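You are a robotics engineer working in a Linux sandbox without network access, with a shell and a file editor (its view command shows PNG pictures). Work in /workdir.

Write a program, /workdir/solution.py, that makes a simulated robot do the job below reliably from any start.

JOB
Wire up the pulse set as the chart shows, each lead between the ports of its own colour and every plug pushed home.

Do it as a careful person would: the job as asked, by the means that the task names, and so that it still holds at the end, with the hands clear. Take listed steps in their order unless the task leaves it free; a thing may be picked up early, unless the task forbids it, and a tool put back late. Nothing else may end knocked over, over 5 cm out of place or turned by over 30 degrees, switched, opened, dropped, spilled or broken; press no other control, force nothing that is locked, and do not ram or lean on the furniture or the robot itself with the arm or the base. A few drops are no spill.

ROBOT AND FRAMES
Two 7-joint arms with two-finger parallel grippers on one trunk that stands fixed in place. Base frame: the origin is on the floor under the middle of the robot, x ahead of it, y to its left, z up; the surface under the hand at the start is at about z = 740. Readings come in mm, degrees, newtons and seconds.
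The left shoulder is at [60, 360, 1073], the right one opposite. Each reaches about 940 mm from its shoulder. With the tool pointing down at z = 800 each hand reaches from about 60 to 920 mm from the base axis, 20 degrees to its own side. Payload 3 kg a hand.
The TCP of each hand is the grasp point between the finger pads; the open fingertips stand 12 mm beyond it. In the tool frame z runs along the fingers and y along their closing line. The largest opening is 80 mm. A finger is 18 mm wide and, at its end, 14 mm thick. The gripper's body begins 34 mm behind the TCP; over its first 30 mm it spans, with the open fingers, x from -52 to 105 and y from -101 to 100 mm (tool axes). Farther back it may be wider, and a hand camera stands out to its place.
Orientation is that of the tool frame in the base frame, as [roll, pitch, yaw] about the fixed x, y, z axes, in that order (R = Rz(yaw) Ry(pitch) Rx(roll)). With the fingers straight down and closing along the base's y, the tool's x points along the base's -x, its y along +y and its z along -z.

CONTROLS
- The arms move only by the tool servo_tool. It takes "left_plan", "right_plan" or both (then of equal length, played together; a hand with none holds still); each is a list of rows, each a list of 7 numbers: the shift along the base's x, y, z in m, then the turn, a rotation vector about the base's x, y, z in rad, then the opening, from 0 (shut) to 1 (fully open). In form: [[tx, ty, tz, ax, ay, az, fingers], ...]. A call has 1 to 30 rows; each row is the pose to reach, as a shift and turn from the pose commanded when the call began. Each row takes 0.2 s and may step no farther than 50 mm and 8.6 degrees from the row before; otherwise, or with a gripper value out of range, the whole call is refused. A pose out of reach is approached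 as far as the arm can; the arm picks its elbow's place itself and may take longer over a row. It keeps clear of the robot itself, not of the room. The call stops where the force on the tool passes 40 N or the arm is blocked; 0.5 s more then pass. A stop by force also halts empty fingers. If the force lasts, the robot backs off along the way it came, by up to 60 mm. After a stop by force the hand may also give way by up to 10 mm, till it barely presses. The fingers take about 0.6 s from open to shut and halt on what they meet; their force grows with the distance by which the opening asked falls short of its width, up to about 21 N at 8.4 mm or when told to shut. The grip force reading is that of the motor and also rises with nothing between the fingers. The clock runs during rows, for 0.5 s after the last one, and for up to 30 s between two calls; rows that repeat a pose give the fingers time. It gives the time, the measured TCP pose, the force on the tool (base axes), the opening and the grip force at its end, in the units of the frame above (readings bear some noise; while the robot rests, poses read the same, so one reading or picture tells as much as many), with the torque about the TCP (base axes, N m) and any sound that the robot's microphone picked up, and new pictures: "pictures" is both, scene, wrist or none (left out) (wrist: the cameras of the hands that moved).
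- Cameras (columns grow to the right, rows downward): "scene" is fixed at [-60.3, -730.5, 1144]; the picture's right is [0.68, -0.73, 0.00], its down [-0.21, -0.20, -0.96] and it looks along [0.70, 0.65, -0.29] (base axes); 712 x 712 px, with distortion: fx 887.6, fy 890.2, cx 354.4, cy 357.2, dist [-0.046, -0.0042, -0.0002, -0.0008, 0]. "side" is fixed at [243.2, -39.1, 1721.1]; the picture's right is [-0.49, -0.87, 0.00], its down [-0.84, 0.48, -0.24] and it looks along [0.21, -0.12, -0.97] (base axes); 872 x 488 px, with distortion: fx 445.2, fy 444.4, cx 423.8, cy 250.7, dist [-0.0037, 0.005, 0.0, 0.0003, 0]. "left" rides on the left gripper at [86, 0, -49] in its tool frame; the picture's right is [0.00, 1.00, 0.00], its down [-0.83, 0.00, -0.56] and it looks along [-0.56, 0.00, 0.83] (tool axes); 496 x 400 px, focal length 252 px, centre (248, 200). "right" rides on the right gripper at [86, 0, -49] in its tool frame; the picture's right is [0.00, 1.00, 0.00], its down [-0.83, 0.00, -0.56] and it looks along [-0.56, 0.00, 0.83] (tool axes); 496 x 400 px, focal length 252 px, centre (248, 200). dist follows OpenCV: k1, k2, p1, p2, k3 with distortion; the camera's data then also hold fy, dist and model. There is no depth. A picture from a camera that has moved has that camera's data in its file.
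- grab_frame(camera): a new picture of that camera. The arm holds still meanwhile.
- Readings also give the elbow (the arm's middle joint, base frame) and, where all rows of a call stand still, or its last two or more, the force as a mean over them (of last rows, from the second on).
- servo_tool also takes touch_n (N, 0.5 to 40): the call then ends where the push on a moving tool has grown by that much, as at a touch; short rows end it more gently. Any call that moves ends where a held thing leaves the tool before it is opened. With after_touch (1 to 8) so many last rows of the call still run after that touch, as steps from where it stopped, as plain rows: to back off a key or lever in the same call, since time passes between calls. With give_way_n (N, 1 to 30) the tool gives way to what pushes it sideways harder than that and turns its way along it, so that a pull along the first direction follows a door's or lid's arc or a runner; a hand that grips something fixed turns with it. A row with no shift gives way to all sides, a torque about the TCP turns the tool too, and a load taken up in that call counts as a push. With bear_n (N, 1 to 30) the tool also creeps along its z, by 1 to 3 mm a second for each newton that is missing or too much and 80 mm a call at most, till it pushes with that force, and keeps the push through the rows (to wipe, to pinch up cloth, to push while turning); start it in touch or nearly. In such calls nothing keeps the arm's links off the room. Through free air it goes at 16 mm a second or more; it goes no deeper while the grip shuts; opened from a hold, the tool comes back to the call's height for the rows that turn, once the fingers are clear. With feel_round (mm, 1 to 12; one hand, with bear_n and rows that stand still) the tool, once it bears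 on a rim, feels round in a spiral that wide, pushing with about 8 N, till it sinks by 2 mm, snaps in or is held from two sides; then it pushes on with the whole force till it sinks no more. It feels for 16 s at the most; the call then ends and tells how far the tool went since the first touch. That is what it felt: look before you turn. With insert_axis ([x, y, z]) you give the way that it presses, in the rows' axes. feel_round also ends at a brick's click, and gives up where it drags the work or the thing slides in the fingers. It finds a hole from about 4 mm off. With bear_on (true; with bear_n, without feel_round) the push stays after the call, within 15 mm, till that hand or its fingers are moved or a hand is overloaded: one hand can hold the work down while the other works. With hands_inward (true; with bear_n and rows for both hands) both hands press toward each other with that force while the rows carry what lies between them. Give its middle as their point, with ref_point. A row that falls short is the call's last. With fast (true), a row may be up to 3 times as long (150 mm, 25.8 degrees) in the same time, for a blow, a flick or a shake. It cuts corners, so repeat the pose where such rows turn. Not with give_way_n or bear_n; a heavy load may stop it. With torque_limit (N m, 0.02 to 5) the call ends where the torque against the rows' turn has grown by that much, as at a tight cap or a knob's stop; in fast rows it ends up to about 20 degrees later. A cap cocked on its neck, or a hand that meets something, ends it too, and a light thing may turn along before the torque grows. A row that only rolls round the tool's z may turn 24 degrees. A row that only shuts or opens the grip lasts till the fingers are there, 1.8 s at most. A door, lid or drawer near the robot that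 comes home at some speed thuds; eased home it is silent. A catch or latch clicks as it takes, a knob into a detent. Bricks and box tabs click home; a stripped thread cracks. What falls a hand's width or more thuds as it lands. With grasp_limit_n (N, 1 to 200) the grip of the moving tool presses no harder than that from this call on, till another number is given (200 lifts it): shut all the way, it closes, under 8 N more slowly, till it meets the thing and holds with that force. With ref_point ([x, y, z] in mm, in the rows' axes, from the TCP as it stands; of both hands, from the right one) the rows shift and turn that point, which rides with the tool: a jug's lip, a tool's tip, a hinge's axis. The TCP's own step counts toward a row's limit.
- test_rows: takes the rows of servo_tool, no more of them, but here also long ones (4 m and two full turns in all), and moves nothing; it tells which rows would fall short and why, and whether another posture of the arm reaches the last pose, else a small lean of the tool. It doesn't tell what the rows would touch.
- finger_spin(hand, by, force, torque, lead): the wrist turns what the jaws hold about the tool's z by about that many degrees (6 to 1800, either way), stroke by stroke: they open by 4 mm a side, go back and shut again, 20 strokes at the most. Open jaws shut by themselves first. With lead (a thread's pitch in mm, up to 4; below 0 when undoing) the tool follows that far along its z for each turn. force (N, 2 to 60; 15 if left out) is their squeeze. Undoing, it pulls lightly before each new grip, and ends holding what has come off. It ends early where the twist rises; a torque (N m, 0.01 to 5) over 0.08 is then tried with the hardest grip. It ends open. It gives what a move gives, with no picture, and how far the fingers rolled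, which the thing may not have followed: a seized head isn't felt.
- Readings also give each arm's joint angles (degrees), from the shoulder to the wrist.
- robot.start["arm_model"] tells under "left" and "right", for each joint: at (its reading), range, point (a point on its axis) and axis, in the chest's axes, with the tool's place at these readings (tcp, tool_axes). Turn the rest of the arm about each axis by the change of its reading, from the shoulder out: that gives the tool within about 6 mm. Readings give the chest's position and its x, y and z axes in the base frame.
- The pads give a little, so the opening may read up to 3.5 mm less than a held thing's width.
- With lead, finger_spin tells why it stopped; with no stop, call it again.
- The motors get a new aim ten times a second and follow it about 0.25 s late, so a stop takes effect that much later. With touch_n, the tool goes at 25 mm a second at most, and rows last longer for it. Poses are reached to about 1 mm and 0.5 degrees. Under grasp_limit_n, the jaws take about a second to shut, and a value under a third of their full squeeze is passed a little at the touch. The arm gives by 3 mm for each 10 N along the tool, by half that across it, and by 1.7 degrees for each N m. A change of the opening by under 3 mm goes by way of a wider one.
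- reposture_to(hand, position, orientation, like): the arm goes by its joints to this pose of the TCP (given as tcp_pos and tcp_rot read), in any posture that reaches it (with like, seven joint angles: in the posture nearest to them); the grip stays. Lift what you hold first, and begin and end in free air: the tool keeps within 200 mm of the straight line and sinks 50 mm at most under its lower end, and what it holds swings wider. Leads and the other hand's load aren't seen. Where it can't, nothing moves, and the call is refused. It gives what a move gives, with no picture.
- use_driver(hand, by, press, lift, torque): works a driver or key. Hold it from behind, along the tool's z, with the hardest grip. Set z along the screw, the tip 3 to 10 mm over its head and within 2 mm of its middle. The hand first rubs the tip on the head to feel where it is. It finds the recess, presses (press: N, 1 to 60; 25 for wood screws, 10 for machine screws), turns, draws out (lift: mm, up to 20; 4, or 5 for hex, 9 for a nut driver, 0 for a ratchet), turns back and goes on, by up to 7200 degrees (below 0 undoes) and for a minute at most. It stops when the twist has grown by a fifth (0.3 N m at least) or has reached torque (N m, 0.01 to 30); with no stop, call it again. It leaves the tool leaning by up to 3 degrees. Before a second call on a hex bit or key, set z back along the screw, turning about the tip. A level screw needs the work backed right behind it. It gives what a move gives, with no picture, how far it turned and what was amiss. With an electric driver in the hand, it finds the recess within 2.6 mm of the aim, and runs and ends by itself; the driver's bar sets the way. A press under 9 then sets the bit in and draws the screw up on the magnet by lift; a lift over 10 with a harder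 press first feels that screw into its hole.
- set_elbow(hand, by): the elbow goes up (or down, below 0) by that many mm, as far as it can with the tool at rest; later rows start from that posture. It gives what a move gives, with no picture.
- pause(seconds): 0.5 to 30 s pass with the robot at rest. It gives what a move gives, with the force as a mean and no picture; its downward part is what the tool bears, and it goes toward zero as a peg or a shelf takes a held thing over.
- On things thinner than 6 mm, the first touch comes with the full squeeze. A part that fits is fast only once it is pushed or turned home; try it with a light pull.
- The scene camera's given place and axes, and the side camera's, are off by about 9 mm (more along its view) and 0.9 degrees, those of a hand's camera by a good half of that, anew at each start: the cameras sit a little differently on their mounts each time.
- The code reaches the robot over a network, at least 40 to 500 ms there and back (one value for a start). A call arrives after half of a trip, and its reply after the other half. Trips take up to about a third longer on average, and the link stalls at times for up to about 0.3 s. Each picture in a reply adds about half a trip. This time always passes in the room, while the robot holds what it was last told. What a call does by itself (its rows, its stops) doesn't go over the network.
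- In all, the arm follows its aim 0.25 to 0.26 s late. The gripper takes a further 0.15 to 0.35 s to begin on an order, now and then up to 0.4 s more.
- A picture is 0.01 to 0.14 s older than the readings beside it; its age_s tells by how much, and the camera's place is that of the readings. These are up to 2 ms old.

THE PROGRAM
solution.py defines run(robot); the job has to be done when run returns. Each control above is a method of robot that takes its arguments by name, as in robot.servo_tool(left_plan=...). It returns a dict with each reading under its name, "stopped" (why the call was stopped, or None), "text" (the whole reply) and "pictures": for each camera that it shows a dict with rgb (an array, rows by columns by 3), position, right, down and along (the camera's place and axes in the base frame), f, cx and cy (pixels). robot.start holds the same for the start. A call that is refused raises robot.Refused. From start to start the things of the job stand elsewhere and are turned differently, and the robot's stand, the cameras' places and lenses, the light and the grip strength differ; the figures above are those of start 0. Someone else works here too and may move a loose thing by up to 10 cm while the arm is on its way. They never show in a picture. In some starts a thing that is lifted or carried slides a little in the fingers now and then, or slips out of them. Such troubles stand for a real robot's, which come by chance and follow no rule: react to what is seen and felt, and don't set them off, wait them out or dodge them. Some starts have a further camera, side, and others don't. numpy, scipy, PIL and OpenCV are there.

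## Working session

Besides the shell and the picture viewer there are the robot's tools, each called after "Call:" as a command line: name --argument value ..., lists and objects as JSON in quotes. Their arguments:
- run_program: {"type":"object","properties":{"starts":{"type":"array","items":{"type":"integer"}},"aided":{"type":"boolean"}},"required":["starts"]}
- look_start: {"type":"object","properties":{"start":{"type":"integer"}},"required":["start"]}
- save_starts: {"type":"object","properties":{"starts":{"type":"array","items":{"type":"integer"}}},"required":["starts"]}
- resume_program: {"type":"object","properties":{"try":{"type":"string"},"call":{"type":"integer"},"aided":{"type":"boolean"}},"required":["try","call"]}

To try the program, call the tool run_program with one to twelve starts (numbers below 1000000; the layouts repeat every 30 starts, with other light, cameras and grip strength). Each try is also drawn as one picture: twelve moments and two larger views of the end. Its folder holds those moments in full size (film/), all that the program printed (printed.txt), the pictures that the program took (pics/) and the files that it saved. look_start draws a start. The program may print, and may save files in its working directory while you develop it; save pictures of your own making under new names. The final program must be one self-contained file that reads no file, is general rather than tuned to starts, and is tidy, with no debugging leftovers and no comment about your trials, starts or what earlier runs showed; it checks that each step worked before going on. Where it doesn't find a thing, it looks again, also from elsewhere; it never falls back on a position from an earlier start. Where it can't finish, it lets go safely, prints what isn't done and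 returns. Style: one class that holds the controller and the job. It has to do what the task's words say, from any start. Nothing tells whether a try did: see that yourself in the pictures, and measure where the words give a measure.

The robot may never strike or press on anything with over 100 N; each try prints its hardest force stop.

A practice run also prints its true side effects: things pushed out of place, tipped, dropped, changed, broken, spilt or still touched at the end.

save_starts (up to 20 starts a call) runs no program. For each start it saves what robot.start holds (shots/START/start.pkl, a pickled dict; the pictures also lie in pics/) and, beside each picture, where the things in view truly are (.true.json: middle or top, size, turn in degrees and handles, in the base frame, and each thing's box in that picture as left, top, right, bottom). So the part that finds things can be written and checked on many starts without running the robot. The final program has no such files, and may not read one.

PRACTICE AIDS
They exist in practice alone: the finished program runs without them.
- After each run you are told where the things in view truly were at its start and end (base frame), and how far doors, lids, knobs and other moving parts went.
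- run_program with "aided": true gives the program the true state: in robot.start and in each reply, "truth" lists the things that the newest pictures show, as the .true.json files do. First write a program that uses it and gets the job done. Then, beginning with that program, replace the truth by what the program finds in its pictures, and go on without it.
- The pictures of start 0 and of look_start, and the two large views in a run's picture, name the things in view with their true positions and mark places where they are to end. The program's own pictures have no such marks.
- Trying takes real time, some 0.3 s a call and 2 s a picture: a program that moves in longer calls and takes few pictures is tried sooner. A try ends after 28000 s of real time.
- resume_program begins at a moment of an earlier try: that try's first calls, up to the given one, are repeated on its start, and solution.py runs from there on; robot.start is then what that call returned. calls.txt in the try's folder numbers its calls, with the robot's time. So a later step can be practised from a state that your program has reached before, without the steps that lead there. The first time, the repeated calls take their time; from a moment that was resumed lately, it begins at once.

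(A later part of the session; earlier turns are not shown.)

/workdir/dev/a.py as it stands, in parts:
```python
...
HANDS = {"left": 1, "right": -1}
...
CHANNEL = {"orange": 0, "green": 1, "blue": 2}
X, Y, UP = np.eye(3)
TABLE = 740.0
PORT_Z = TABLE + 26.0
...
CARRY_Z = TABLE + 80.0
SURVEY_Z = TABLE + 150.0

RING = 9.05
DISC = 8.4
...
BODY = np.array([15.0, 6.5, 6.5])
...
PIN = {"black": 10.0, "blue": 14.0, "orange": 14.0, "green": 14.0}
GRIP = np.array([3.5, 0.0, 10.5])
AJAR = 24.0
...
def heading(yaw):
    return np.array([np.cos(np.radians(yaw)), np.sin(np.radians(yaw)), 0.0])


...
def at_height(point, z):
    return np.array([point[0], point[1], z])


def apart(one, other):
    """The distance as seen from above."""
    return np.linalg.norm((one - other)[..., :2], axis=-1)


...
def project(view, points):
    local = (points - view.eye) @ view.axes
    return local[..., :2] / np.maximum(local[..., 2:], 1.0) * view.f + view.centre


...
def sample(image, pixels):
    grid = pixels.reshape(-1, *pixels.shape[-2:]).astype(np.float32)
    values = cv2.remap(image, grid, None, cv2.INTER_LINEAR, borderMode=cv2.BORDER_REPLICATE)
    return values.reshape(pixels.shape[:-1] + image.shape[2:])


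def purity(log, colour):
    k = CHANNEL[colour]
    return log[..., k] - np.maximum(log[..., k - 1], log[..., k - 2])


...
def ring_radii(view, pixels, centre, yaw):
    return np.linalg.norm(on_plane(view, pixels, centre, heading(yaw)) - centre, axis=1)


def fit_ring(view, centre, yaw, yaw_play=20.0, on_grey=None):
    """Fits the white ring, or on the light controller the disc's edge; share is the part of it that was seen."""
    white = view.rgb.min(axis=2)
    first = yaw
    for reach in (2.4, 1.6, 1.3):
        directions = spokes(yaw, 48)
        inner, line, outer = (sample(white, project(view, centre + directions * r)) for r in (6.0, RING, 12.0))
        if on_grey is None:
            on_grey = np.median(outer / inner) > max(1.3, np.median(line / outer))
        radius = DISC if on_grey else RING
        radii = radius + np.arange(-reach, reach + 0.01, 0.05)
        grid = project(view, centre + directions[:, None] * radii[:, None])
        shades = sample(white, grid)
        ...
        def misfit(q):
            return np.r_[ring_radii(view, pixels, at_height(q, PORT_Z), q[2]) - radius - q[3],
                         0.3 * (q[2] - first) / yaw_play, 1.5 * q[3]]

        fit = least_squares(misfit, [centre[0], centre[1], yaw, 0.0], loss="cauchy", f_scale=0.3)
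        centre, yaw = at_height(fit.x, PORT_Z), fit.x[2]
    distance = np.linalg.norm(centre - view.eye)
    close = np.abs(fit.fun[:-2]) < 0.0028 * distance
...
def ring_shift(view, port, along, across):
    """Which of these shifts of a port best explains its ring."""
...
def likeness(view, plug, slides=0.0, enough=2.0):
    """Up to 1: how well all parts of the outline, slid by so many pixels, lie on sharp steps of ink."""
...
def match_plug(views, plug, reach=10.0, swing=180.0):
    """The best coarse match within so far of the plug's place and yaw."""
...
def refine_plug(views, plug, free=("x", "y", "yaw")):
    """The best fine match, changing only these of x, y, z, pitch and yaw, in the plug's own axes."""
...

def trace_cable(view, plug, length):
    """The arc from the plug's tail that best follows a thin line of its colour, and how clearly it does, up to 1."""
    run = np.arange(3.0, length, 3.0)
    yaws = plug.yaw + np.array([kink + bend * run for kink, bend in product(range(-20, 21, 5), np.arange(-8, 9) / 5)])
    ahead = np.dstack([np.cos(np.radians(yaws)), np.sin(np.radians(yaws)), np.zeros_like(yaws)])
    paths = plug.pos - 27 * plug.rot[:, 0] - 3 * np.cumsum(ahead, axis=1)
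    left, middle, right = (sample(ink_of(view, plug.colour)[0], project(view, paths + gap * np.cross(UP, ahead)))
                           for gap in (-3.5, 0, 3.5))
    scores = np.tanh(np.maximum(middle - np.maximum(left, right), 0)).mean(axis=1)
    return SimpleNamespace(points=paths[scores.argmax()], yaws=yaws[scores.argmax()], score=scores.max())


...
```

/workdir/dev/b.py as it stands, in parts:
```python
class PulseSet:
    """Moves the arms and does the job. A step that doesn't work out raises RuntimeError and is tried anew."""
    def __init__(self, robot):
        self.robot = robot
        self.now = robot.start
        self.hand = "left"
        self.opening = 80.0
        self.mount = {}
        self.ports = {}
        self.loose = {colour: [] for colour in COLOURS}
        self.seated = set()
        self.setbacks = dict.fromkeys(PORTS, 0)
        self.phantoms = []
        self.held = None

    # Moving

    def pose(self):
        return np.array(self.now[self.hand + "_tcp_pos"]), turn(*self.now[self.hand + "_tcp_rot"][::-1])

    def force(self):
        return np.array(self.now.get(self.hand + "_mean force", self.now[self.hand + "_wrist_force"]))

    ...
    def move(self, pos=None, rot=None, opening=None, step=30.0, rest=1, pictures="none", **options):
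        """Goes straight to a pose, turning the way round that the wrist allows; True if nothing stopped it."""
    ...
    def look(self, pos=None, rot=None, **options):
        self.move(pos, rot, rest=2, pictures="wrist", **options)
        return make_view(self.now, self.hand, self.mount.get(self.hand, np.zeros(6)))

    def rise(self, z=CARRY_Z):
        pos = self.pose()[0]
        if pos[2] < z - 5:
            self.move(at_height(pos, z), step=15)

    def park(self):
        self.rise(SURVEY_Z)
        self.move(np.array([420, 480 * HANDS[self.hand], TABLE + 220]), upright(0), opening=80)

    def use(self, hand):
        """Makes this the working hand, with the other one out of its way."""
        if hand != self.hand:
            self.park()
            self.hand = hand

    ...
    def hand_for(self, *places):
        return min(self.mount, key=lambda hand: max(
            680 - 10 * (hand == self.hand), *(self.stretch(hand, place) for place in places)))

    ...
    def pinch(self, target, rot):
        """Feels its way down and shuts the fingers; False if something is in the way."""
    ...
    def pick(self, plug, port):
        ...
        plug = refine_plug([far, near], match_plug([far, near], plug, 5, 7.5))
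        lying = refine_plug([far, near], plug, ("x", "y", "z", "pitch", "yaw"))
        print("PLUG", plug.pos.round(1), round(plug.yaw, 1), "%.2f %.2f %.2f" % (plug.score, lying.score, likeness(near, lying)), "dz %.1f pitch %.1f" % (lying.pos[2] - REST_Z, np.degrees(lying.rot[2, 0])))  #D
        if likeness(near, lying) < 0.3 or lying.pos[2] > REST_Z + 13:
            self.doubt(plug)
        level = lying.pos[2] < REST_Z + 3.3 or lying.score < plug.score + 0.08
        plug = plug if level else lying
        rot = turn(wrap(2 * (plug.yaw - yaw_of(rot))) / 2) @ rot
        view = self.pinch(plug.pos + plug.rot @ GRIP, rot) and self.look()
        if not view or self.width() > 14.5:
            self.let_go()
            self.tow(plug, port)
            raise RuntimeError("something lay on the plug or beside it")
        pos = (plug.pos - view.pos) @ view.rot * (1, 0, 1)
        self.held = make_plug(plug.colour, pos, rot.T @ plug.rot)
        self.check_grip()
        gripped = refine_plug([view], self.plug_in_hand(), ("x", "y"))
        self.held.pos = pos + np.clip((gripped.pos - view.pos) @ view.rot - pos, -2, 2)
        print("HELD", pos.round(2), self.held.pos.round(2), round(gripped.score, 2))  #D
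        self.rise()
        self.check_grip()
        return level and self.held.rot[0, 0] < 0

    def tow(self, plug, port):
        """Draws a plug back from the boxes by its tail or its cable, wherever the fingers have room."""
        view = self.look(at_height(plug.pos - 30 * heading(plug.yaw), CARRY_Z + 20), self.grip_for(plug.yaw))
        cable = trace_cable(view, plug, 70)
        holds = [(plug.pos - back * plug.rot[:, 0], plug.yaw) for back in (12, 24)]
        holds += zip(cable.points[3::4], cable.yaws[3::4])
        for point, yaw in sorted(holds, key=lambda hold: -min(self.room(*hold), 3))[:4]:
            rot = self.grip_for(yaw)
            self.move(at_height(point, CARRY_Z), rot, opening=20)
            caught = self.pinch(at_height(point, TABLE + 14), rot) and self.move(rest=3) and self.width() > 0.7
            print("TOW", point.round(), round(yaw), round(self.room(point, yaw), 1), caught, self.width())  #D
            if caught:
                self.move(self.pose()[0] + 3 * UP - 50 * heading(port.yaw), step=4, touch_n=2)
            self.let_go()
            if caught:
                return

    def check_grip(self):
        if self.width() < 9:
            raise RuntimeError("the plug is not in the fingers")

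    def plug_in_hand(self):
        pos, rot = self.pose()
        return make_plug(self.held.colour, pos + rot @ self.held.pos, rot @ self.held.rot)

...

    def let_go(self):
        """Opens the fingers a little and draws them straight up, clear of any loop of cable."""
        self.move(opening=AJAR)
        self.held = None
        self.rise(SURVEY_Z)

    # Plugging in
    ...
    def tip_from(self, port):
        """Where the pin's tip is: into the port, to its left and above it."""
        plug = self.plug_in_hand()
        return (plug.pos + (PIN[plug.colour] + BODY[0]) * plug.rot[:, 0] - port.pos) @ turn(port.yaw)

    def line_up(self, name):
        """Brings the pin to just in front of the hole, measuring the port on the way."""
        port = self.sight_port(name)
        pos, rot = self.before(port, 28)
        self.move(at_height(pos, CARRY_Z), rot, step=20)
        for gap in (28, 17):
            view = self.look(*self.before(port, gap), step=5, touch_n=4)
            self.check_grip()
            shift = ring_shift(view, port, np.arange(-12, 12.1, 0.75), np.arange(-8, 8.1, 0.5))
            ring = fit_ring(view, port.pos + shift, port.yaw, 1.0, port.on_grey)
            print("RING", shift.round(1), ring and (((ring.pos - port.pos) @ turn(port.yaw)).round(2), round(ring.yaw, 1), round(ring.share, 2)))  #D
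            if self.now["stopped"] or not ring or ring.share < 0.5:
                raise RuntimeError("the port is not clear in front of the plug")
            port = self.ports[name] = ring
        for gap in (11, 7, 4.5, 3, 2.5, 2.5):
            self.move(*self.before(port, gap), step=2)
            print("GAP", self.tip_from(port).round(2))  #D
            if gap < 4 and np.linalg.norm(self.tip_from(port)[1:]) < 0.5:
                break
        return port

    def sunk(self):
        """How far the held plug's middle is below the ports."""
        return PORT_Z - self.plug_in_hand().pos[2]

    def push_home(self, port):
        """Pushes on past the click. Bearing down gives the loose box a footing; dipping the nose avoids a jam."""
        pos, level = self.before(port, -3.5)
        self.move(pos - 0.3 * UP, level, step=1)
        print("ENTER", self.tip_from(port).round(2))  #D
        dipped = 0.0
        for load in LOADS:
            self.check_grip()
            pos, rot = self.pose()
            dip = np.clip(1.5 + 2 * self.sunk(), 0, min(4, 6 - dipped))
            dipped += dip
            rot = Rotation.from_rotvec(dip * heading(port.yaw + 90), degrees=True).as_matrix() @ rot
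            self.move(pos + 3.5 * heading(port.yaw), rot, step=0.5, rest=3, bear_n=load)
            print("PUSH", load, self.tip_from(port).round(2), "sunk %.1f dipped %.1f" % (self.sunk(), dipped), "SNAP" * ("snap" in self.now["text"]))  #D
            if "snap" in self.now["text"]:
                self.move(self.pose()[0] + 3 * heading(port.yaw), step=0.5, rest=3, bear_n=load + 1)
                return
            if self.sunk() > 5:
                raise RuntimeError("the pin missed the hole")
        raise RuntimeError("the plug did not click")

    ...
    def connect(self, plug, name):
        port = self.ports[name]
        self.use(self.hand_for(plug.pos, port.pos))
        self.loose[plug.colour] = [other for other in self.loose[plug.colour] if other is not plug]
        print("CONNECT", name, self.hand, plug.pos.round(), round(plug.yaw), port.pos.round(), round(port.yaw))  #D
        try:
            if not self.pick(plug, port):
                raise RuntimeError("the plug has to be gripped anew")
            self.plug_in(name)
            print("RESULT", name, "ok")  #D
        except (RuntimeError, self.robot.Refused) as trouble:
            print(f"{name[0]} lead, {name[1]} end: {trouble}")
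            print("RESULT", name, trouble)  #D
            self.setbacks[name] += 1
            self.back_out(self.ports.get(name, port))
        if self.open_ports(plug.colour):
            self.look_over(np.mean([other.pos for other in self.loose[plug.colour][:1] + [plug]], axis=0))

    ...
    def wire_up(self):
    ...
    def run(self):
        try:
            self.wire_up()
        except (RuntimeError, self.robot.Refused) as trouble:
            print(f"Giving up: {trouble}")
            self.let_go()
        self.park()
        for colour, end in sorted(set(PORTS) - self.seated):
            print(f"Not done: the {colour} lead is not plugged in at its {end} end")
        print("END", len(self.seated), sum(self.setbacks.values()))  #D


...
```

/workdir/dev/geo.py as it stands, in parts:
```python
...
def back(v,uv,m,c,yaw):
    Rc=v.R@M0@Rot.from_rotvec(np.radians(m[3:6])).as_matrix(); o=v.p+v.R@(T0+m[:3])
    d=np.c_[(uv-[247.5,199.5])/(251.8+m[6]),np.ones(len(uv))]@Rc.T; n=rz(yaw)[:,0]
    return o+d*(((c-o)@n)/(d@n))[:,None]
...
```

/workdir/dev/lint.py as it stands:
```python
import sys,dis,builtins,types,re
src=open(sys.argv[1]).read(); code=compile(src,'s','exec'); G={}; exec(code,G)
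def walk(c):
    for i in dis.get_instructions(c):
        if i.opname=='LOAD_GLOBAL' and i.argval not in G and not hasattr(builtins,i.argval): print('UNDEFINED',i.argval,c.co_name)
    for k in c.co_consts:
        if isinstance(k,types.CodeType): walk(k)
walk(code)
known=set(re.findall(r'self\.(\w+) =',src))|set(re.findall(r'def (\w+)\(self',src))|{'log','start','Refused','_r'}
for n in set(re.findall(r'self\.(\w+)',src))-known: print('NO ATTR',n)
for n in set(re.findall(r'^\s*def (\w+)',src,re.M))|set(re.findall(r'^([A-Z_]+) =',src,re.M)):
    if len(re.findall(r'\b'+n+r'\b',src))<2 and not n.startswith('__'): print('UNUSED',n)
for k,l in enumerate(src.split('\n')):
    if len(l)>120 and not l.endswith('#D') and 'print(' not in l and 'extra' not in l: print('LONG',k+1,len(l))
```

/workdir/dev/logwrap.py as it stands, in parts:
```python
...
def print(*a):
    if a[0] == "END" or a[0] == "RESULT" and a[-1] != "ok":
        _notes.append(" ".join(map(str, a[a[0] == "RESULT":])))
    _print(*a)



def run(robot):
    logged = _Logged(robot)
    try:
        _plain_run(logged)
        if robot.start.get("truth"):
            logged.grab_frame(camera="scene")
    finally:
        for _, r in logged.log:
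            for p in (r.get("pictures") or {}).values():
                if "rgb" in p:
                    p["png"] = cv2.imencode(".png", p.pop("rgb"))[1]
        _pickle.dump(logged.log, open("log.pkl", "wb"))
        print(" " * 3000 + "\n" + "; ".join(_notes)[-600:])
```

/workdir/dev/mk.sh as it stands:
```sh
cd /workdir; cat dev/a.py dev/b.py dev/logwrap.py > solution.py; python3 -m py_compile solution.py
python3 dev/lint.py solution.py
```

View /workdir/dev/m.png

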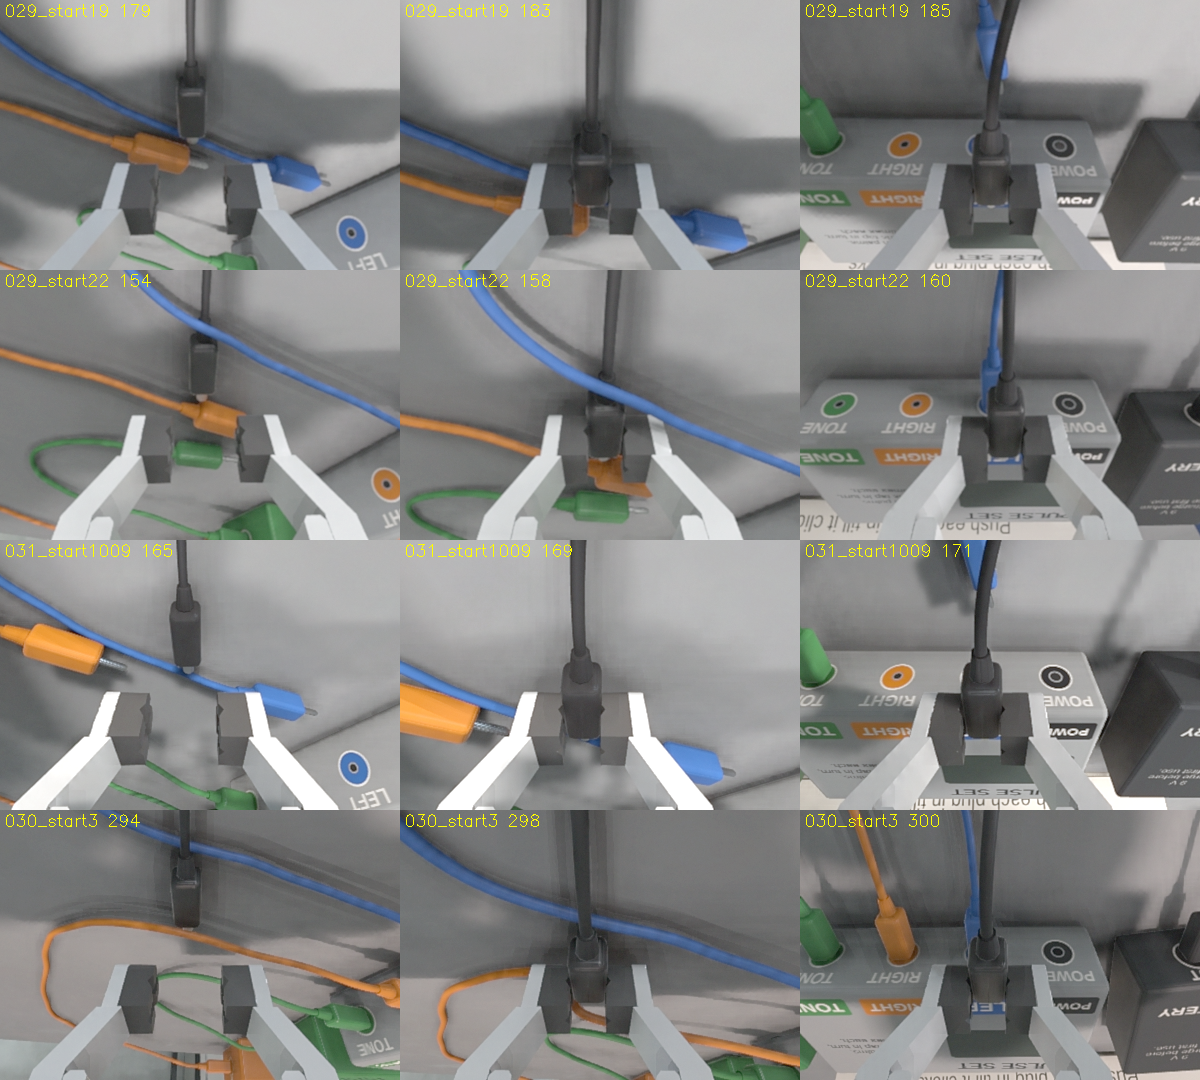

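```bash
cd /workdir/dev; python3 - <<'EOF'
def sub(f,pairs):
    s=open(f).read()
    for a,b in pairs:
        assert s.count(a)==1,(a,s.count(a))
        s=s.replace(a,b)
    open(f,'w').write(s)
sub('a.py',[
("""    first = yaw
    for reach""","""    first, swing = yaw, 0.0
    for reach"""),
("""            return np.r_[ring_radii(view, pixels, at_height(q, PORT_Z), q[2]) - radius - q[3],
                         0.3 * (q[2] - first) / yaw_play, 1.5 * q[3]]

        fit = least_squares(misfit, [centre[0], centre[1], yaw, 0.0], loss="cauchy", f_scale=0.3)
        centre, yaw = at_height(fit.x, PORT_Z), fit.x[2]
""","""            seen = ring_radii(view, pixels, at_height(q, PORT_Z), first + free_yaw * q[2])
            return np.r_[seen - radius - q[3], 0.015 * q[2], 1.5 * q[3]]

        fit = least_squares(misfit, [centre[0], centre[1], yaw - first, 0.0], loss="cauchy", f_scale=0.3)
        centre, yaw = at_height(fit.x, PORT_Z), first + free_yaw * fit.x[2]
"""),
("    first, swing = yaw, 0.0\n","    first = yaw\n"),
("def fit_ring(view, centre, yaw, yaw_play=20.0, on_grey=None):","def fit_ring(view, centre, yaw, on_grey=None, free_yaw=True):"),
("SURVEY_Z = TABLE + 150.0\n","SURVEY_Z = TABLE + 150.0\nCLEAR_Z = TABLE + 260.0\n"),
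('''def trace_cable(''','''def is_crossed(view, plug):
    """Whether another lead runs over the part of the plug that is to be gripped."""
    top = np.array(list(product(range(-8, 14), range(-4, 5), [BODY[2]])))
    log = sample(view.log, project(view, plug.pos + top @ plug.rot.T))
    foreign = np.any([purity(log, colour) > 0.3 for colour in CHANNEL if colour != plug.colour], axis=0)
    if plug.colour in CHANNEL:
        foreign |= (purity(log, plug.colour) < 0.15) & (log.max(axis=1) < np.median(log.max(axis=1)))
    return foreign.mean() > 0.07


def has_slid(view, plug):
    """Whether the held plug is clearly seen elsewhere than it should be."""
    seen = refine_plug([view], match_plug([view], plug, 5, 0), ("x", "y"))
    return apart(seen.pos, plug.pos) > 2.5 and seen.score > likeness(view, plug) + 0.1


def trace_cable('''),
])
sub('b.py',[
("""        self.held = None

    # Moving""","""        self.held = None
        self.choosy = True

    # Moving"""),
("""        view = self.pinch(plug.pos + plug.rot @ GRIP, rot) and self.look()
""","""        free = not (self.choosy and is_crossed(near, plug))
        print("CROSSED" * is_crossed(near, plug))  #D
        view = free and self.pinch(plug.pos + plug.rot @ GRIP, rot) and self.look()
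"""),
("for back in (12, 24)]","for back in (26, 12)]"),
('''        """Opens the fingers a little and draws them straight up, clear of any loop of cable."""
        self.move(opening=AJAR)
        self.held = None
        self.rise(SURVEY_Z)
''','''        """Opens the fingers a little and draws them straight up, feeling for a lead that hangs on them."""
        self.move(opening=AJAR)
        self.held = None
        self.rise()
        if not self.ease(at_height(self.pose()[0], CLEAR_Z)):
            self.shed_lead()

    def shed_lead(self):
        """Passes over the place that a hooked lead pulls from, and rises beyond it so that the lead slips off."""
        pos, rot = self.pose()
        self.move(rest=4)
        way = np.copysign(1, self.force() @ rot[:, 1]) * rot[:, 1]
        print("RESULT", "SHED", self.force())  #D
        for aside in (70, 140, -70, -140):
            self.ease(at_height(pos + aside * way, max(pos[2] - 60, CARRY_Z)), opening=80)
            if self.ease(at_height(self.pose()[0], CLEAR_Z)):
                return
        raise RuntimeError("a lead hangs on the hand")
'''),
('''    def park(self):''','''    def ease(self, pos, **options):
        """Goes slowly to a place; False if something held the hand back."""
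        return self.move(pos, step=5, touch_n=2, **options) or not self.now["stopped"]

    def park(self):'''),
("self.move(self.pose()[0] + 3 * UP - 50 * heading(port.yaw), step=4, touch_n=2)","self.ease(self.pose()[0] + 3 * UP - 50 * heading(port.yaw))"),
("""            self.check_grip()
            shift = ring_shift(""","""            self.check_grip()
            if self.choosy and has_slid(view, self.plug_in_hand()):
                raise RuntimeError("the plug has slid in the fingers")
            shift = ring_shift("""),
("port.yaw, 1.0, port.on_grey)","port.yaw, port.on_grey, free_yaw=False)"),
("""            if self.sunk() > 5:
                raise RuntimeError("the pin missed the hole")
""","""            if self.sunk() > 3 or self.tip_from(port)[0] > PIN[self.held.colour] + 8:
                break
"""),
])
EOF
cat > e1.py <<'EOF'


def run(robot):
    job = PulseSet(robot)
    job.hand = min(HANDS, key=lambda h: robot.start[h + "_tcp_pos"][2])
    job.opening = 24
    try:
        job.let_go()
    except RuntimeError as e:
        print(e)
    job.look()
EOF
cd ..; grep -h 'PUSH.*SNAP' runs/0{28,29,31}*/printed.txt | grep -o 'sunk [-0-9.]*' | sort -k2 -n | tail -3; cat dev/a.py dev/b.py dev/e1.py dev/logwrap.py | sed 's/" " \* 3000/""/' > solution.py; ls runs | tail -16; sed -n 290,294p runs/030_start8/calls.txt | cut -c1-150
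```

```text
sunk 0.0
sunk 0.0
sunk 0.2
029_start28
029_start29
030_start0
030_start1
030_start2
030_start3
030_start7
030_start8
031_start1009
031_start131
031_start2026
031_start253
031_start38
031_start5021
031_start64
031_start90002
290 665.8 s servo_tool
291 667.8 s servo_tool
292 669.0 s servo_tool
293 671.5 s servo_tool
294 673.3 s servo_tool
```

Call:
resume_program --try "030_start8" --call 291

```text
start 8: the program crashed; ended at 675 s after 4 calls; force stops 0; side effects: green lead is still touched; picture: runs/032_start8/film.png
truly, at the start (base frame, mm): black lead middle [434.0, 152.0, 743.0]; black plug middle [520.0, 95.0, 746.0], turned -97.0 degrees; black plug middle [531.0, 188.0, 746.0], turned -97.0 degrees; blue lead middle [324.0, 130.0, 743.0]; blue plug middle [464.0, -4.0, 746.0], turned -92.0 degrees; blue plug middle [480.0, 244.0, 746.0], turned -94.0 degrees; orange lead middle [371.0, -76.0, 742.0]; orange plug middle [560.0, -34.0, 746.0], turned -118.0 degrees; orange plug middle [444.0, -254.0, 746.0], turned -118.0 degrees; green lead middle [440.0, -162.0, 743.0]; green plug middle [520.0, -93.0, 746.0], turned -76.0 degrees; green plug middle [543.0, -183.0, 746.0], turned -76.0 degrees; orange palm pad middle [660.0, -289.0, 770.0], turned -96.0 degrees; tone speaker middle [659.0, -179.0, 765.0], turned -98.0 degrees; blue palm pad middle [667.0, 266.0, 770.0], turned -85.0 degrees; battery pack middle [675.0, 144.0, 763.0], turned -87.0 degrees
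truly, at the end (base frame, mm): black lead middle [517.0, 106.0, 754.0]; black plug middle [615.0, 78.0, 766.0], turned -98.0 degrees; black plug middle [601.0, 140.0, 766.0], turned -87.0 degrees; blue lead middle [424.0, 125.0, 746.0]; blue plug middle [544.0, 7.0, 747.0], turned -87.0 degrees; blue plug middle [595.0, 261.0, 766.0], turned -86.0 degrees; orange lead middle [459.0, -123.0, 746.0]; orange plug middle [581.0, -54.0, 746.0], turned -125.0 degrees; orange plug middle [583.0, -281.0, 766.0], turned -95.0 degrees; green lead middle [560.0, -41.0, 815.0]; green plug middle [596.0, -58.0, 767.0], turned -100.0 degrees; green plug middle [621.0, -123.0, 767.0], turned -134.0 degrees; pulse controller middle [675.0, -1.0, 765.0], turned -99.0 degrees; battery pack middle [677.0, 144.0, 763.0], turned -87.0 degrees; tone speaker middle [663.0, -164.0, 765.0], turned -134.0 degrees; blue palm pad middle [674.0, 267.0, 770.0], turned -86.0 degrees
   #1 run>let_go>move 669.0 l [545.8, 7.5, 757.8] [-180.0, 4.0, -179.7] F [-0.2, 0.05, 0.03] o 24.2 
   #2 let_go>rise>move 670.7 l [546.6, 9.3, 820.3] [-180.0, 4.0, -179.7] F [0.5, -0.3, -1.0] o 24.3 
   #3 let_go>ease>move 673.4 l [546.7, 7.4, 862.5] [-180.0, 4.0, -179.7] F [0.1, -2.0, -0.8] o 24.3 {'touch_n': 2}
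        ! ["stopped in row 9 (left hand): the force on the tool changed by as much as was asked; the commanded pose now lies on the row's line, as far along as the tool got"]
   #4 let_go>shed_lead>move 675.0 l [546.5, 7.5, 862.4] [-180.0, 4.0, -179.7] F [0.42, -0.46, -0.87] o 24.5 


Traceback (most recent call last):
  File "solution.py", line 954, in run
    _plain_run(logged)
    ~~~~~~~~~~^^^^^^^^
  File "solution.py", line 906, in run
    job.let_go()
    ~~~~~~~~~~^^
  File "solution.py", line 729, in let_go
    self.shed_lead()
    ~~~~~~~~~~~~~~^^
  File "solution.py", line 736, in shed_lead
    print("RESULT", "SHED", self.force())  #D
    ~~~~~^^^^^^^^^^^^^^^^^^^^^^^^^^^^^^^^
  File "solution.py", line 945, in print
    if a[0] == "END" or a[0] == "RESULT" and a[-1] != "ok":
                                             ^^^^^^^^^^^^^
ValueError: The truth value of an array with more than one element is ambiguous. Use a.any() or a.all()
```

```bash
cd /workdir; python3 - <<'EOF'
s=open('dev/b.py').read()
s=s.replace("        self.move(rest=4)\n        way","        way").replace('"SHED", self.force())','"SHED", str(self.force()))')
open('dev/b.py','w').write(s)
EOF
cat dev/a.py dev/b.py dev/e1.py dev/logwrap.py | sed 's/" " \* 3000/""/' > solution.py
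```

```text
(no output)
```

Call:
resume_program --try "030_start8" --call 291

```text
start 8: the program ran to its end; ended at 687 s after 6 calls; force stops 0; side effects: none; picture: runs/033_start8/film.png
truly, at the start (base frame, mm): black lead middle [434.0, 152.0, 743.0]; black plug middle [520.0, 95.0, 746.0], turned -97.0 degrees; black plug middle [531.0, 188.0, 746.0], turned -97.0 degrees; blue lead middle [324.0, 130.0, 743.0]; blue plug middle [464.0, -4.0, 746.0], turned -92.0 degrees; blue plug middle [480.0, 244.0, 746.0], turned -94.0 degrees; orange lead middle [371.0, -76.0, 742.0]; orange plug middle [560.0, -34.0, 746.0], turned -118.0 degrees; orange plug middle [444.0, -254.0, 746.0], turned -118.0 degrees; green lead middle [440.0, -162.0, 743.0]; green plug middle [520.0, -93.0, 746.0], turned -76.0 degrees; green plug middle [543.0, -183.0, 746.0], turned -76.0 degrees; orange palm pad middle [660.0, -289.0, 770.0], turned -96.0 degrees; tone speaker middle [659.0, -179.0, 765.0], turned -98.0 degrees; blue palm pad middle [667.0, 266.0, 770.0], turned -85.0 degrees; battery pack middle [675.0, 144.0, 763.0], turned -87.0 degrees
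truly, at the end (base frame, mm): black lead middle [517.0, 106.0, 754.0]; black plug middle [615.0, 78.0, 766.0], turned -98.0 degrees; black plug middle [601.0, 140.0, 766.0], turned -87.0 degrees; blue lead middle [424.0, 125.0, 746.0]; blue plug middle [544.0, 7.0, 747.0], turned -87.0 degrees; blue plug middle [595.0, 261.0, 766.0], turned -86.0 degrees; orange lead middle [459.0, -123.0, 746.0]; orange plug middle [581.0, -54.0, 746.0], turned -125.0 degrees; orange plug middle [583.0, -281.0, 766.0], turned -95.0 degrees; green lead middle [574.0, -25.0, 790.0]; green plug middle [596.0, -58.0, 766.0], turned -99.0 degrees; green plug middle [621.0, -123.0, 766.0], turned -134.0 degrees; pulse controller middle [675.0, -1.0, 765.0], turned -99.0 degrees; tone speaker middle [663.0, -164.0, 765.0], turned -134.0 degrees; battery pack middle [677.0, 144.0, 763.0], turned -87.0 degrees; orange palm pad middle [662.0, -289.0, 770.0], turned -96.0 degrees
   #1 run>let_go>move 669.0 l [545.8, 7.5, 757.8] [-180.0, 4.0, -179.7] F [-0.2, 0.05, 0.03] o 24.2 
   #2 let_go>rise>move 670.7 l [546.6, 9.3, 820.3] [-180.0, 4.0, -179.7] F [0.5, -0.3, -1.0] o 24.3 
   #3 let_go>ease>move 673.4 l [546.7, 7.4, 862.5] [-180.0, 4.0, -179.7] F [0.1, -2.0, -0.8] o 24.3 {'touch_n': 2}
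        ! ["stopped in row 9 (left hand): the force on the tool changed by as much as was asked; the commanded pose now lies on the row's line, as far along as the tool got"]
RESULT SHED [ 0.1 -2.  -0.8]
   #4 shed_lead>ease>move 677.6 l [546.2, -62.9, 820.6] [179.9, 4.0, -179.7] F [0.3, 0.3, 0.3] o 80.1 {'touch_n': 2}
   #5 shed_lead>ease>move 685.5 l [546.3, -62.6, 1000.1] [179.9, 4.0, -179.7] F [0.6, 0.6, 0.3] o 80.1 {'touch_n': 2}
   #6 run>look>move 686.7 l [546.2, -62.6, 999.9] [179.9, 4.0, -179.7] F [-0.08, 0.0, 0.17] o 80.1 {'pictures': 'wrist'}

SHED [ 0.1 -2.  -0.8]
```

```bash
cd /workdir/dev; cat > sub.py <<'EOF'
def sub(f,pairs):
    s=open(f).read()
    for a,b in pairs:
        assert s.count(a)==1,(a,s.count(a))
        s=s.replace(a,b)
    open(f,'w').write(s)
EOF
python3 - <<'EOF'
from sub import sub
sub('b.py',[
('''    def let_go(self):
        """Opens the fingers a little and draws them straight up, feeling for a lead that hangs on them."""
        self.move(opening=AJAR)
        self.held = None
        self.rise()
''','''    def release(self):
        self.move(opening=AJAR)
        self.held = None
        self.rise()

    def let_go(self):
        """Opens the fingers a little and draws them straight up, feeling for a lead that hangs on them."""
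        self.release()
'''),
('''            self.wire_up()
        except (RuntimeError, self.robot.Refused) as trouble:
            print(f"Giving up: {trouble}")
            self.let_go()
        self.park()
''','''            self.wire_up()
            self.park()
        except (RuntimeError, self.robot.Refused) as trouble:
            print(f"Giving up: {trouble}")
            self.release()
'''),
('''        self.use(self.hand_for(plug.pos, port.pos))
''','''        self.use(self.hand_for(plug.pos, port.pos))
        self.choosy = self.setbacks[name] < 3
'''),
('''        print("CROSSED" * is_crossed(near, plug))  #D
''','''        is_crossed(near, plug) and print("RESULT", "CROSSED")  #D
'''),
])
EOF
sh mk.sh
```

```text
(no output)
```

Call:
run_program --starts '[68,98,41,46,3000,3001,3002,3003,3005,3006]'

```text
start 68: the program ran to its end; ended at 817 s after 294 calls; force stops 0; side effects: none; picture: runs/034_start68/film.png
truly, at the start (base frame, mm): black lead middle [434.0, 152.0, 743.0]; black plug middle [520.0, 95.0, 746.0], turned -97.0 degrees; black plug middle [531.0, 188.0, 746.0], turned -97.0 degrees; blue lead middle [324.0, 129.0, 743.0]; blue plug middle [464.0, -5.0, 746.0], turned -92.0 degrees; blue plug middle [480.0, 244.0, 746.0], turned -94.0 degrees; orange lead middle [371.0, -76.0, 742.0]; orange plug middle [560.0, -34.0, 746.0], turned -118.0 degrees; orange plug middle [444.0, -254.0, 746.0], turned -118.0 degrees; green lead middle [440.0, -162.0, 743.0]; green plug middle [520.0, -93.0, 746.0], turned -76.0 degrees; green plug middle [543.0, -184.0, 746.0], turned -76.0 degrees; tone speaker middle [659.0, -179.0, 765.0], turned -98.0 degrees; orange palm pad middle [660.0, -289.0, 770.0],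 turned -96.0 degrees; battery pack middle [675.0, 144.0, 763.0], turned -87.0 degrees; pulse controller middle [672.0, -13.0, 765.0], turned -88.0 degrees
truly, at the end (base frame, mm): black lead middle [518.0, 93.0, 754.0]; black plug middle [617.0, 57.0, 766.0], turned -90.0 degrees; black plug middle [601.0, 140.0, 766.0], turned -88.0 degrees; blue lead middle [457.0, 124.0, 749.0]; blue plug middle [619.0, 11.0, 766.0], turned -90.0 degrees; blue plug middle [591.0, 259.0, 766.0], turned -85.0 degrees; orange lead middle [455.0, -132.0, 749.0]; orange plug middle [618.0, -35.0, 766.0], turned -91.0 degrees; orange plug middle [581.0, -282.0, 766.0], turned -95.0 degrees; green lead middle [518.0, -118.0, 753.0]; green plug middle [618.0, -81.0, 766.0], turned -91.0 degrees; green plug middle [605.0, -171.0, 766.0], turned -98.0 degrees; red peg middle [370.0, 463.0, 761.0], turned 90.0 degrees; purple peg middle [370.0, 499.0, 761.0], turned 90.0 degrees; white peg middle [370.0, 427.0, 761.0], turned 90.0 degrees; bear arm middle [443.0, 450.0, 748.0], turned -86.0 degrees
                                                                                                                                                                                                                                                                                                                                                                                                                                                                                                                                                                                                                                                                                                                                                                                                                                                                                                                                                                                                                                                                                                                                                                                                                                                                                                                                                 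                                                                                                                                                                                                                                                                                                                                                                                                                                                                                                                                                                                                                                                                                                                                                                                                                                                                                                                                                                                                                                                                                                                   
CROSSED; ('blue', 'controller') something lay on the plug or beside it; ('blue', 'controller') the plug did not click; END 8 2

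start 98: the program ran to its end; ended at 760 s after 294 calls; force stops 0; side effects: none; picture: runs/034_start98/film.png
truly, at the start (base frame, mm): black lead middle [434.0, 152.0, 743.0]; black plug middle [520.0, 95.0, 746.0], turned -97.0 degrees; black plug middle [531.0, 188.0, 746.0], turned -97.0 degrees; blue lead middle [324.0, 130.0, 743.0]; blue plug middle [464.0, -4.0, 746.0], turned -92.0 degrees; blue plug middle [480.0, 244.0, 746.0], turned -94.0 degrees; orange lead middle [371.0, -76.0, 742.0]; orange plug middle [560.0, -34.0, 746.0], turned -118.0 degrees; orange plug middle [444.0, -254.0, 746.0], turned -118.0 degrees; green lead middle [440.0, -162.0, 743.0]; green plug middle [520.0, -93.0, 746.0], turned -76.0 degrees; green plug middle [543.0, -183.0, 746.0], turned -76.0 degrees; orange palm pad middle [660.0, -289.0, 770.0], turned -96.0 degrees; tone speaker middle [659.0, -179.0, 765.0], turned -98.0 degrees; blue palm pad middle [667.0, 266.0, 770.0], turned -85.0 degrees; battery pack middle [675.0, 144.0, 763.0], turned -87.0 degrees
truly, at the end (base frame, mm): black lead middle [518.0, 91.0, 754.0]; black plug middle [618.0, 56.0, 766.0], turned -90.0 degrees; black plug middle [600.0, 140.0, 767.0], turned -87.0 degrees; blue lead middle [457.0, 124.0, 749.0]; blue plug middle [620.0, 10.0, 766.0], turned -90.0 degrees; blue plug middle [590.0, 259.0, 766.0], turned -85.0 degrees; orange lead middle [457.0, -131.0, 748.0]; orange plug middle [620.0, -36.0, 766.0], turned -90.0 degrees; orange plug middle [584.0, -281.0, 766.0], turned -96.0 degrees; green lead middle [519.0, -117.0, 753.0]; green plug middle [620.0, -82.0, 766.0], turned -90.0 degrees; green plug middle [605.0, -170.0, 766.0], turned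 -99.0 degrees; red peg middle [370.0, 463.0, 761.0], turned 90.0 degrees; purple peg middle [370.0, 499.0, 761.0], turned 90.0 degrees; white peg middle [370.0, 427.0, 761.0], turned 90.0 degrees; bear arm middle [443.0, 450.0, 748.0], turned -86.0 degrees
                                                                                                                                                                                                                                                                                                                                                                                                                                                                                                                                                                                                                                                                                                                                                                                                                                                                                                                                                                                                                                                                                                                                                                                                                                                                                                                                                                                                                                                                                                                                                                                                                                                                                                                                                                                                                                                                                                                                                                                                                                                                                                                                                                                                                              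                                                                                                                                                                                                                                      
CROSSED; ('blue', 'controller') something lay on the plug or beside it; ('blue', 'controller') the plug did not click; END 8 2

start 41: the program ran to its end; ended at 707 s after 252 calls; force stops 0; side effects: none; picture: runs/034_start41/film.png
truly, at the start (base frame, mm): black lead middle [493.0, 51.0, 743.0]; black plug middle [595.0, 36.0, 746.0], turned -71.0 degrees; black plug middle [565.0, 124.0, 746.0], turned -71.0 degrees; blue lead middle [382.0, 54.0, 742.0]; blue plug middle [555.0, -33.0, 746.0], turned -77.0 degrees; blue plug middle [498.0, 209.0, 746.0], turned -77.0 degrees; orange lead middle [373.0, -264.0, 742.0]; orange plug middle [455.0, -89.0, 746.0], turned -65.0 degrees; orange plug middle [559.0, -315.0, 746.0], turned -65.0 degrees; green lead middle [470.0, -160.0, 743.0]; green plug middle [573.0, -136.0, 746.0], turned -103.0 degrees; green plug middle [552.0, -227.0, 746.0], turned -103.0 degrees; yellow peg middle [420.0, 341.0, 761.0], turned 90.0 degrees; blue peg middle [380.0, 341.0, 761.0], turned 90.0 degrees; battery pack middle [724.0, 102.0, 763.0], turned -87.0 degrees; white peg middle [420.0, 377.0, 761.0], turned 90.0 degrees
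truly, at the end (base frame, mm): black lead middle [559.0, 44.0, 754.0]; black plug middle [650.0, 3.0, 766.0], turned -83.0 degrees; black plug middle [648.0, 98.0, 767.0], turned -87.0 degrees; blue lead middle [526.0, 69.0, 749.0]; blue plug middle [656.0, -43.0, 766.0], turned -84.0 degrees; blue plug middle [690.0, 206.0, 766.0], turned -76.0 degrees; orange lead middle [507.0, -216.0, 749.0]; orange plug middle [661.0, -88.0, 766.0], turned -84.0 degrees; orange plug middle [651.0, -340.0, 766.0], turned -97.0 degrees; green lead middle [568.0, -174.0, 753.0]; green plug middle [665.0, -134.0, 766.0], turned -84.0 degrees; green plug middle [659.0, -212.0, 766.0], turned -93.0 degrees; purple peg middle [420.0, 449.0, 761.0], turned 90.0 degrees; green peg middle [380.0, 449.0, 761.0], turned 90.0 degrees; red peg middle [420.0, 413.0, 761.0], turned 90.0 degrees; pink peg middle [380.0, 413.0, 761.0], turned 90.0 degrees
                                                                                                                                                                                                                                                                                                                                                                                                                                                                                                                                                                                                                                                                                                                                                                                                                                                                                                                                                                                                                                                                                                                                                                                                                                                                                                                                                                                                                                                                                                               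                                                                                                                                                                                                                                                                                                                                                                                                                                                                                                                                                                                                                                                                                                                                                                                                                                                                                                                                                                                                                                                                            
END 8 0

start 46: the program ran to its end; ended at 734 s after 242 calls; force stops 0; side effects: none; picture: runs/034_start46/film.png
truly, at the start (base frame, mm): black lead middle [471.0, 117.0, 743.0]; black plug middle [572.0, 135.0, 746.0], turned -53.0 degrees; black plug middle [516.0, 210.0, 746.0], turned -53.0 degrees; blue lead middle [391.0, 162.0, 742.0]; blue plug middle [566.0, 79.0, 746.0], turned -76.0 degrees; blue plug middle [504.0, 320.0, 746.0], turned -76.0 degrees; orange lead middle [403.0, -140.0, 742.0]; orange plug middle [505.0, 24.0, 746.0], turned -72.0 degrees; orange plug middle [582.0, -213.0, 746.0], turned -72.0 degrees; green lead middle [499.0, -82.0, 743.0]; green plug middle [596.0, -41.0, 746.0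], turned -93.0 degrees; green plug middle [591.0, -134.0, 746.0], turned -93.0 degrees; battery pack middle [682.0, 188.0, 763.0], turned -87.0 degrees; yellow peg middle [420.0, 441.0, 761.0], turned 90.0 degrees; blue peg middle [380.0, 441.0, 761.0], turned 90.0 degrees; white peg middle [420.0, 477.0, 761.0], turned 90.0 degrees
truly, at the end (base frame, mm): black lead middle [551.0, 130.0, 754.0]; black plug middle [670.0, 107.0, 767.0], turned -97.0 degrees; black plug middle [607.0, 184.0, 766.0], turned -87.0 degrees; blue lead middle [545.0, 188.0, 749.0]; blue plug middle [666.0, 61.0, 766.0], turned -97.0 degrees; blue plug middle [723.0, 297.0, 766.0], turned -85.0 degrees; orange lead middle [511.0, -112.0, 749.0]; orange plug middle [660.0, 16.0, 766.0], turned -97.0 degrees; orange plug middle [655.0, -230.0, 766.0], turned -89.0 degrees; green lead middle [555.0, -73.0, 753.0]; green plug middle [654.0, -30.0, 766.0], turned -97.0 degrees; green plug middle [640.0, -131.0, 766.0], turned -90.0 degrees; white peg middle [420.0, 477.0, 761.0], turned 90.0 degrees; red peg middle [420.0, 513.0, 761.0], turned 90.0 degrees; orange peg middle [380.0, 477.0, 761.0], turned 90.0 degrees; yellow peg middle [420.0, 441.0, 761.0], turned 90.0 degrees
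                                                                                                                                                                                                                                                                                                                                                                                                                                                                                                                                                                                                                                                                                                                                                                                                                                                                                                                                                                                                                                                                                                                                                                                                                                                                                                                                                                                                                                                                                                                                                                                                                                                                                                                                                                                                                                                                                                                                                                                                                                                                                                                                                                                                                                                                                                                                                                                                                                                                                                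                                                                                           
END 8 0

start 3000: the program ran to its end; ended at 625 s after 237 calls; force stops 0; side effects: none; picture: runs/034_start3000/film.png
truly, at the start (base frame, mm): black lead middle [455.0, 14.0, 743.0]; black plug middle [534.0, -53.0, 746.0], turned -103.0 degrees; black plug middle [556.0, 37.0, 746.0], turned -103.0 degrees; blue lead middle [342.0, 54.0, 742.0]; blue plug middle [465.0, -95.0, 746.0], turned -101.0 degrees; blue plug middle [511.0, 149.0, 746.0], turned -101.0 degrees; orange lead middle [399.0, -288.0, 742.0]; orange plug middle [531.0, -147.0, 746.0], turned -83.0 degrees; orange plug middle [560.0, -394.0, 746.0], turned -83.0 degrees; green lead middle [392.0, -270.0, 743.0]; green plug middle [472.0, -201.0, 746.0], turned -75.0 degrees; green plug middle [495.0, -291.0, 746.0], turned -75.0 degrees; tone speaker middle [625.0, -274.0, 765.0], turned -100.0 degrees; orange palm pad middle [700.0, -404.0, 770.0], turned -94.0 degrees; pulse controller middle [680.0, -114.0, 765.0], turned -84.0 degrees; battery pack middle [678.0, 46.0, 763.0], turned -92.0 degrees
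truly, at the end (base frame, mm): black lead middle [514.0, -4.0, 753.0]; black plug middle [605.0, -52.0, 766.0], turned -84.0 degrees; black plug middle [603.0, 48.0, 766.0], turned -92.0 degrees; blue lead middle [479.0, 30.0, 749.0]; blue plug middle [612.0, -97.0, 766.0], turned -84.0 degrees; blue plug middle [640.0, 150.0, 766.0], turned -80.0 degrees; orange lead middle [471.0, -274.0, 749.0]; orange plug middle [617.0, -143.0, 766.0], turned -84.0 degrees; orange plug middle [621.0, -398.0, 766.0], turned -94.0 degrees; green lead middle [505.0, -209.0, 753.0]; green plug middle [621.0, -189.0, 766.0], turned -85.0 degrees; green plug middle [569.0, -264.0, 766.0], turned -100.0 degrees; purple peg middle [370.0, 399.0, 761.0], turned 90.0 degrees; green peg middle [330.0, 399.0, 761.0], turned 90.0 degrees; red peg middle [370.0, 363.0, 761.0], turned 90.0 degrees; pink peg middle [330.0, 363.0, 761.0], turned 90.0 degrees
                                                                                                                                                                                                                                                                                                                                                                                                                                                                                                                                                                                                                                                                                                                                                                                                                                                                                                                                                                                                                                                                                                                                                                                                                                                                                                                                                                                                                                                                                                           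                                                                                                                                                                                                                                                                                                                                                                                                                                                                                                                                                                                                                                                                                                                                                                                                                                                                                                                                                                                                                                                                                
END 8 0

start 3001: the program ran to its end; ended at 695 s after 256 calls; force stops 0; side effects: none; picture: runs/034_start3001/film.png
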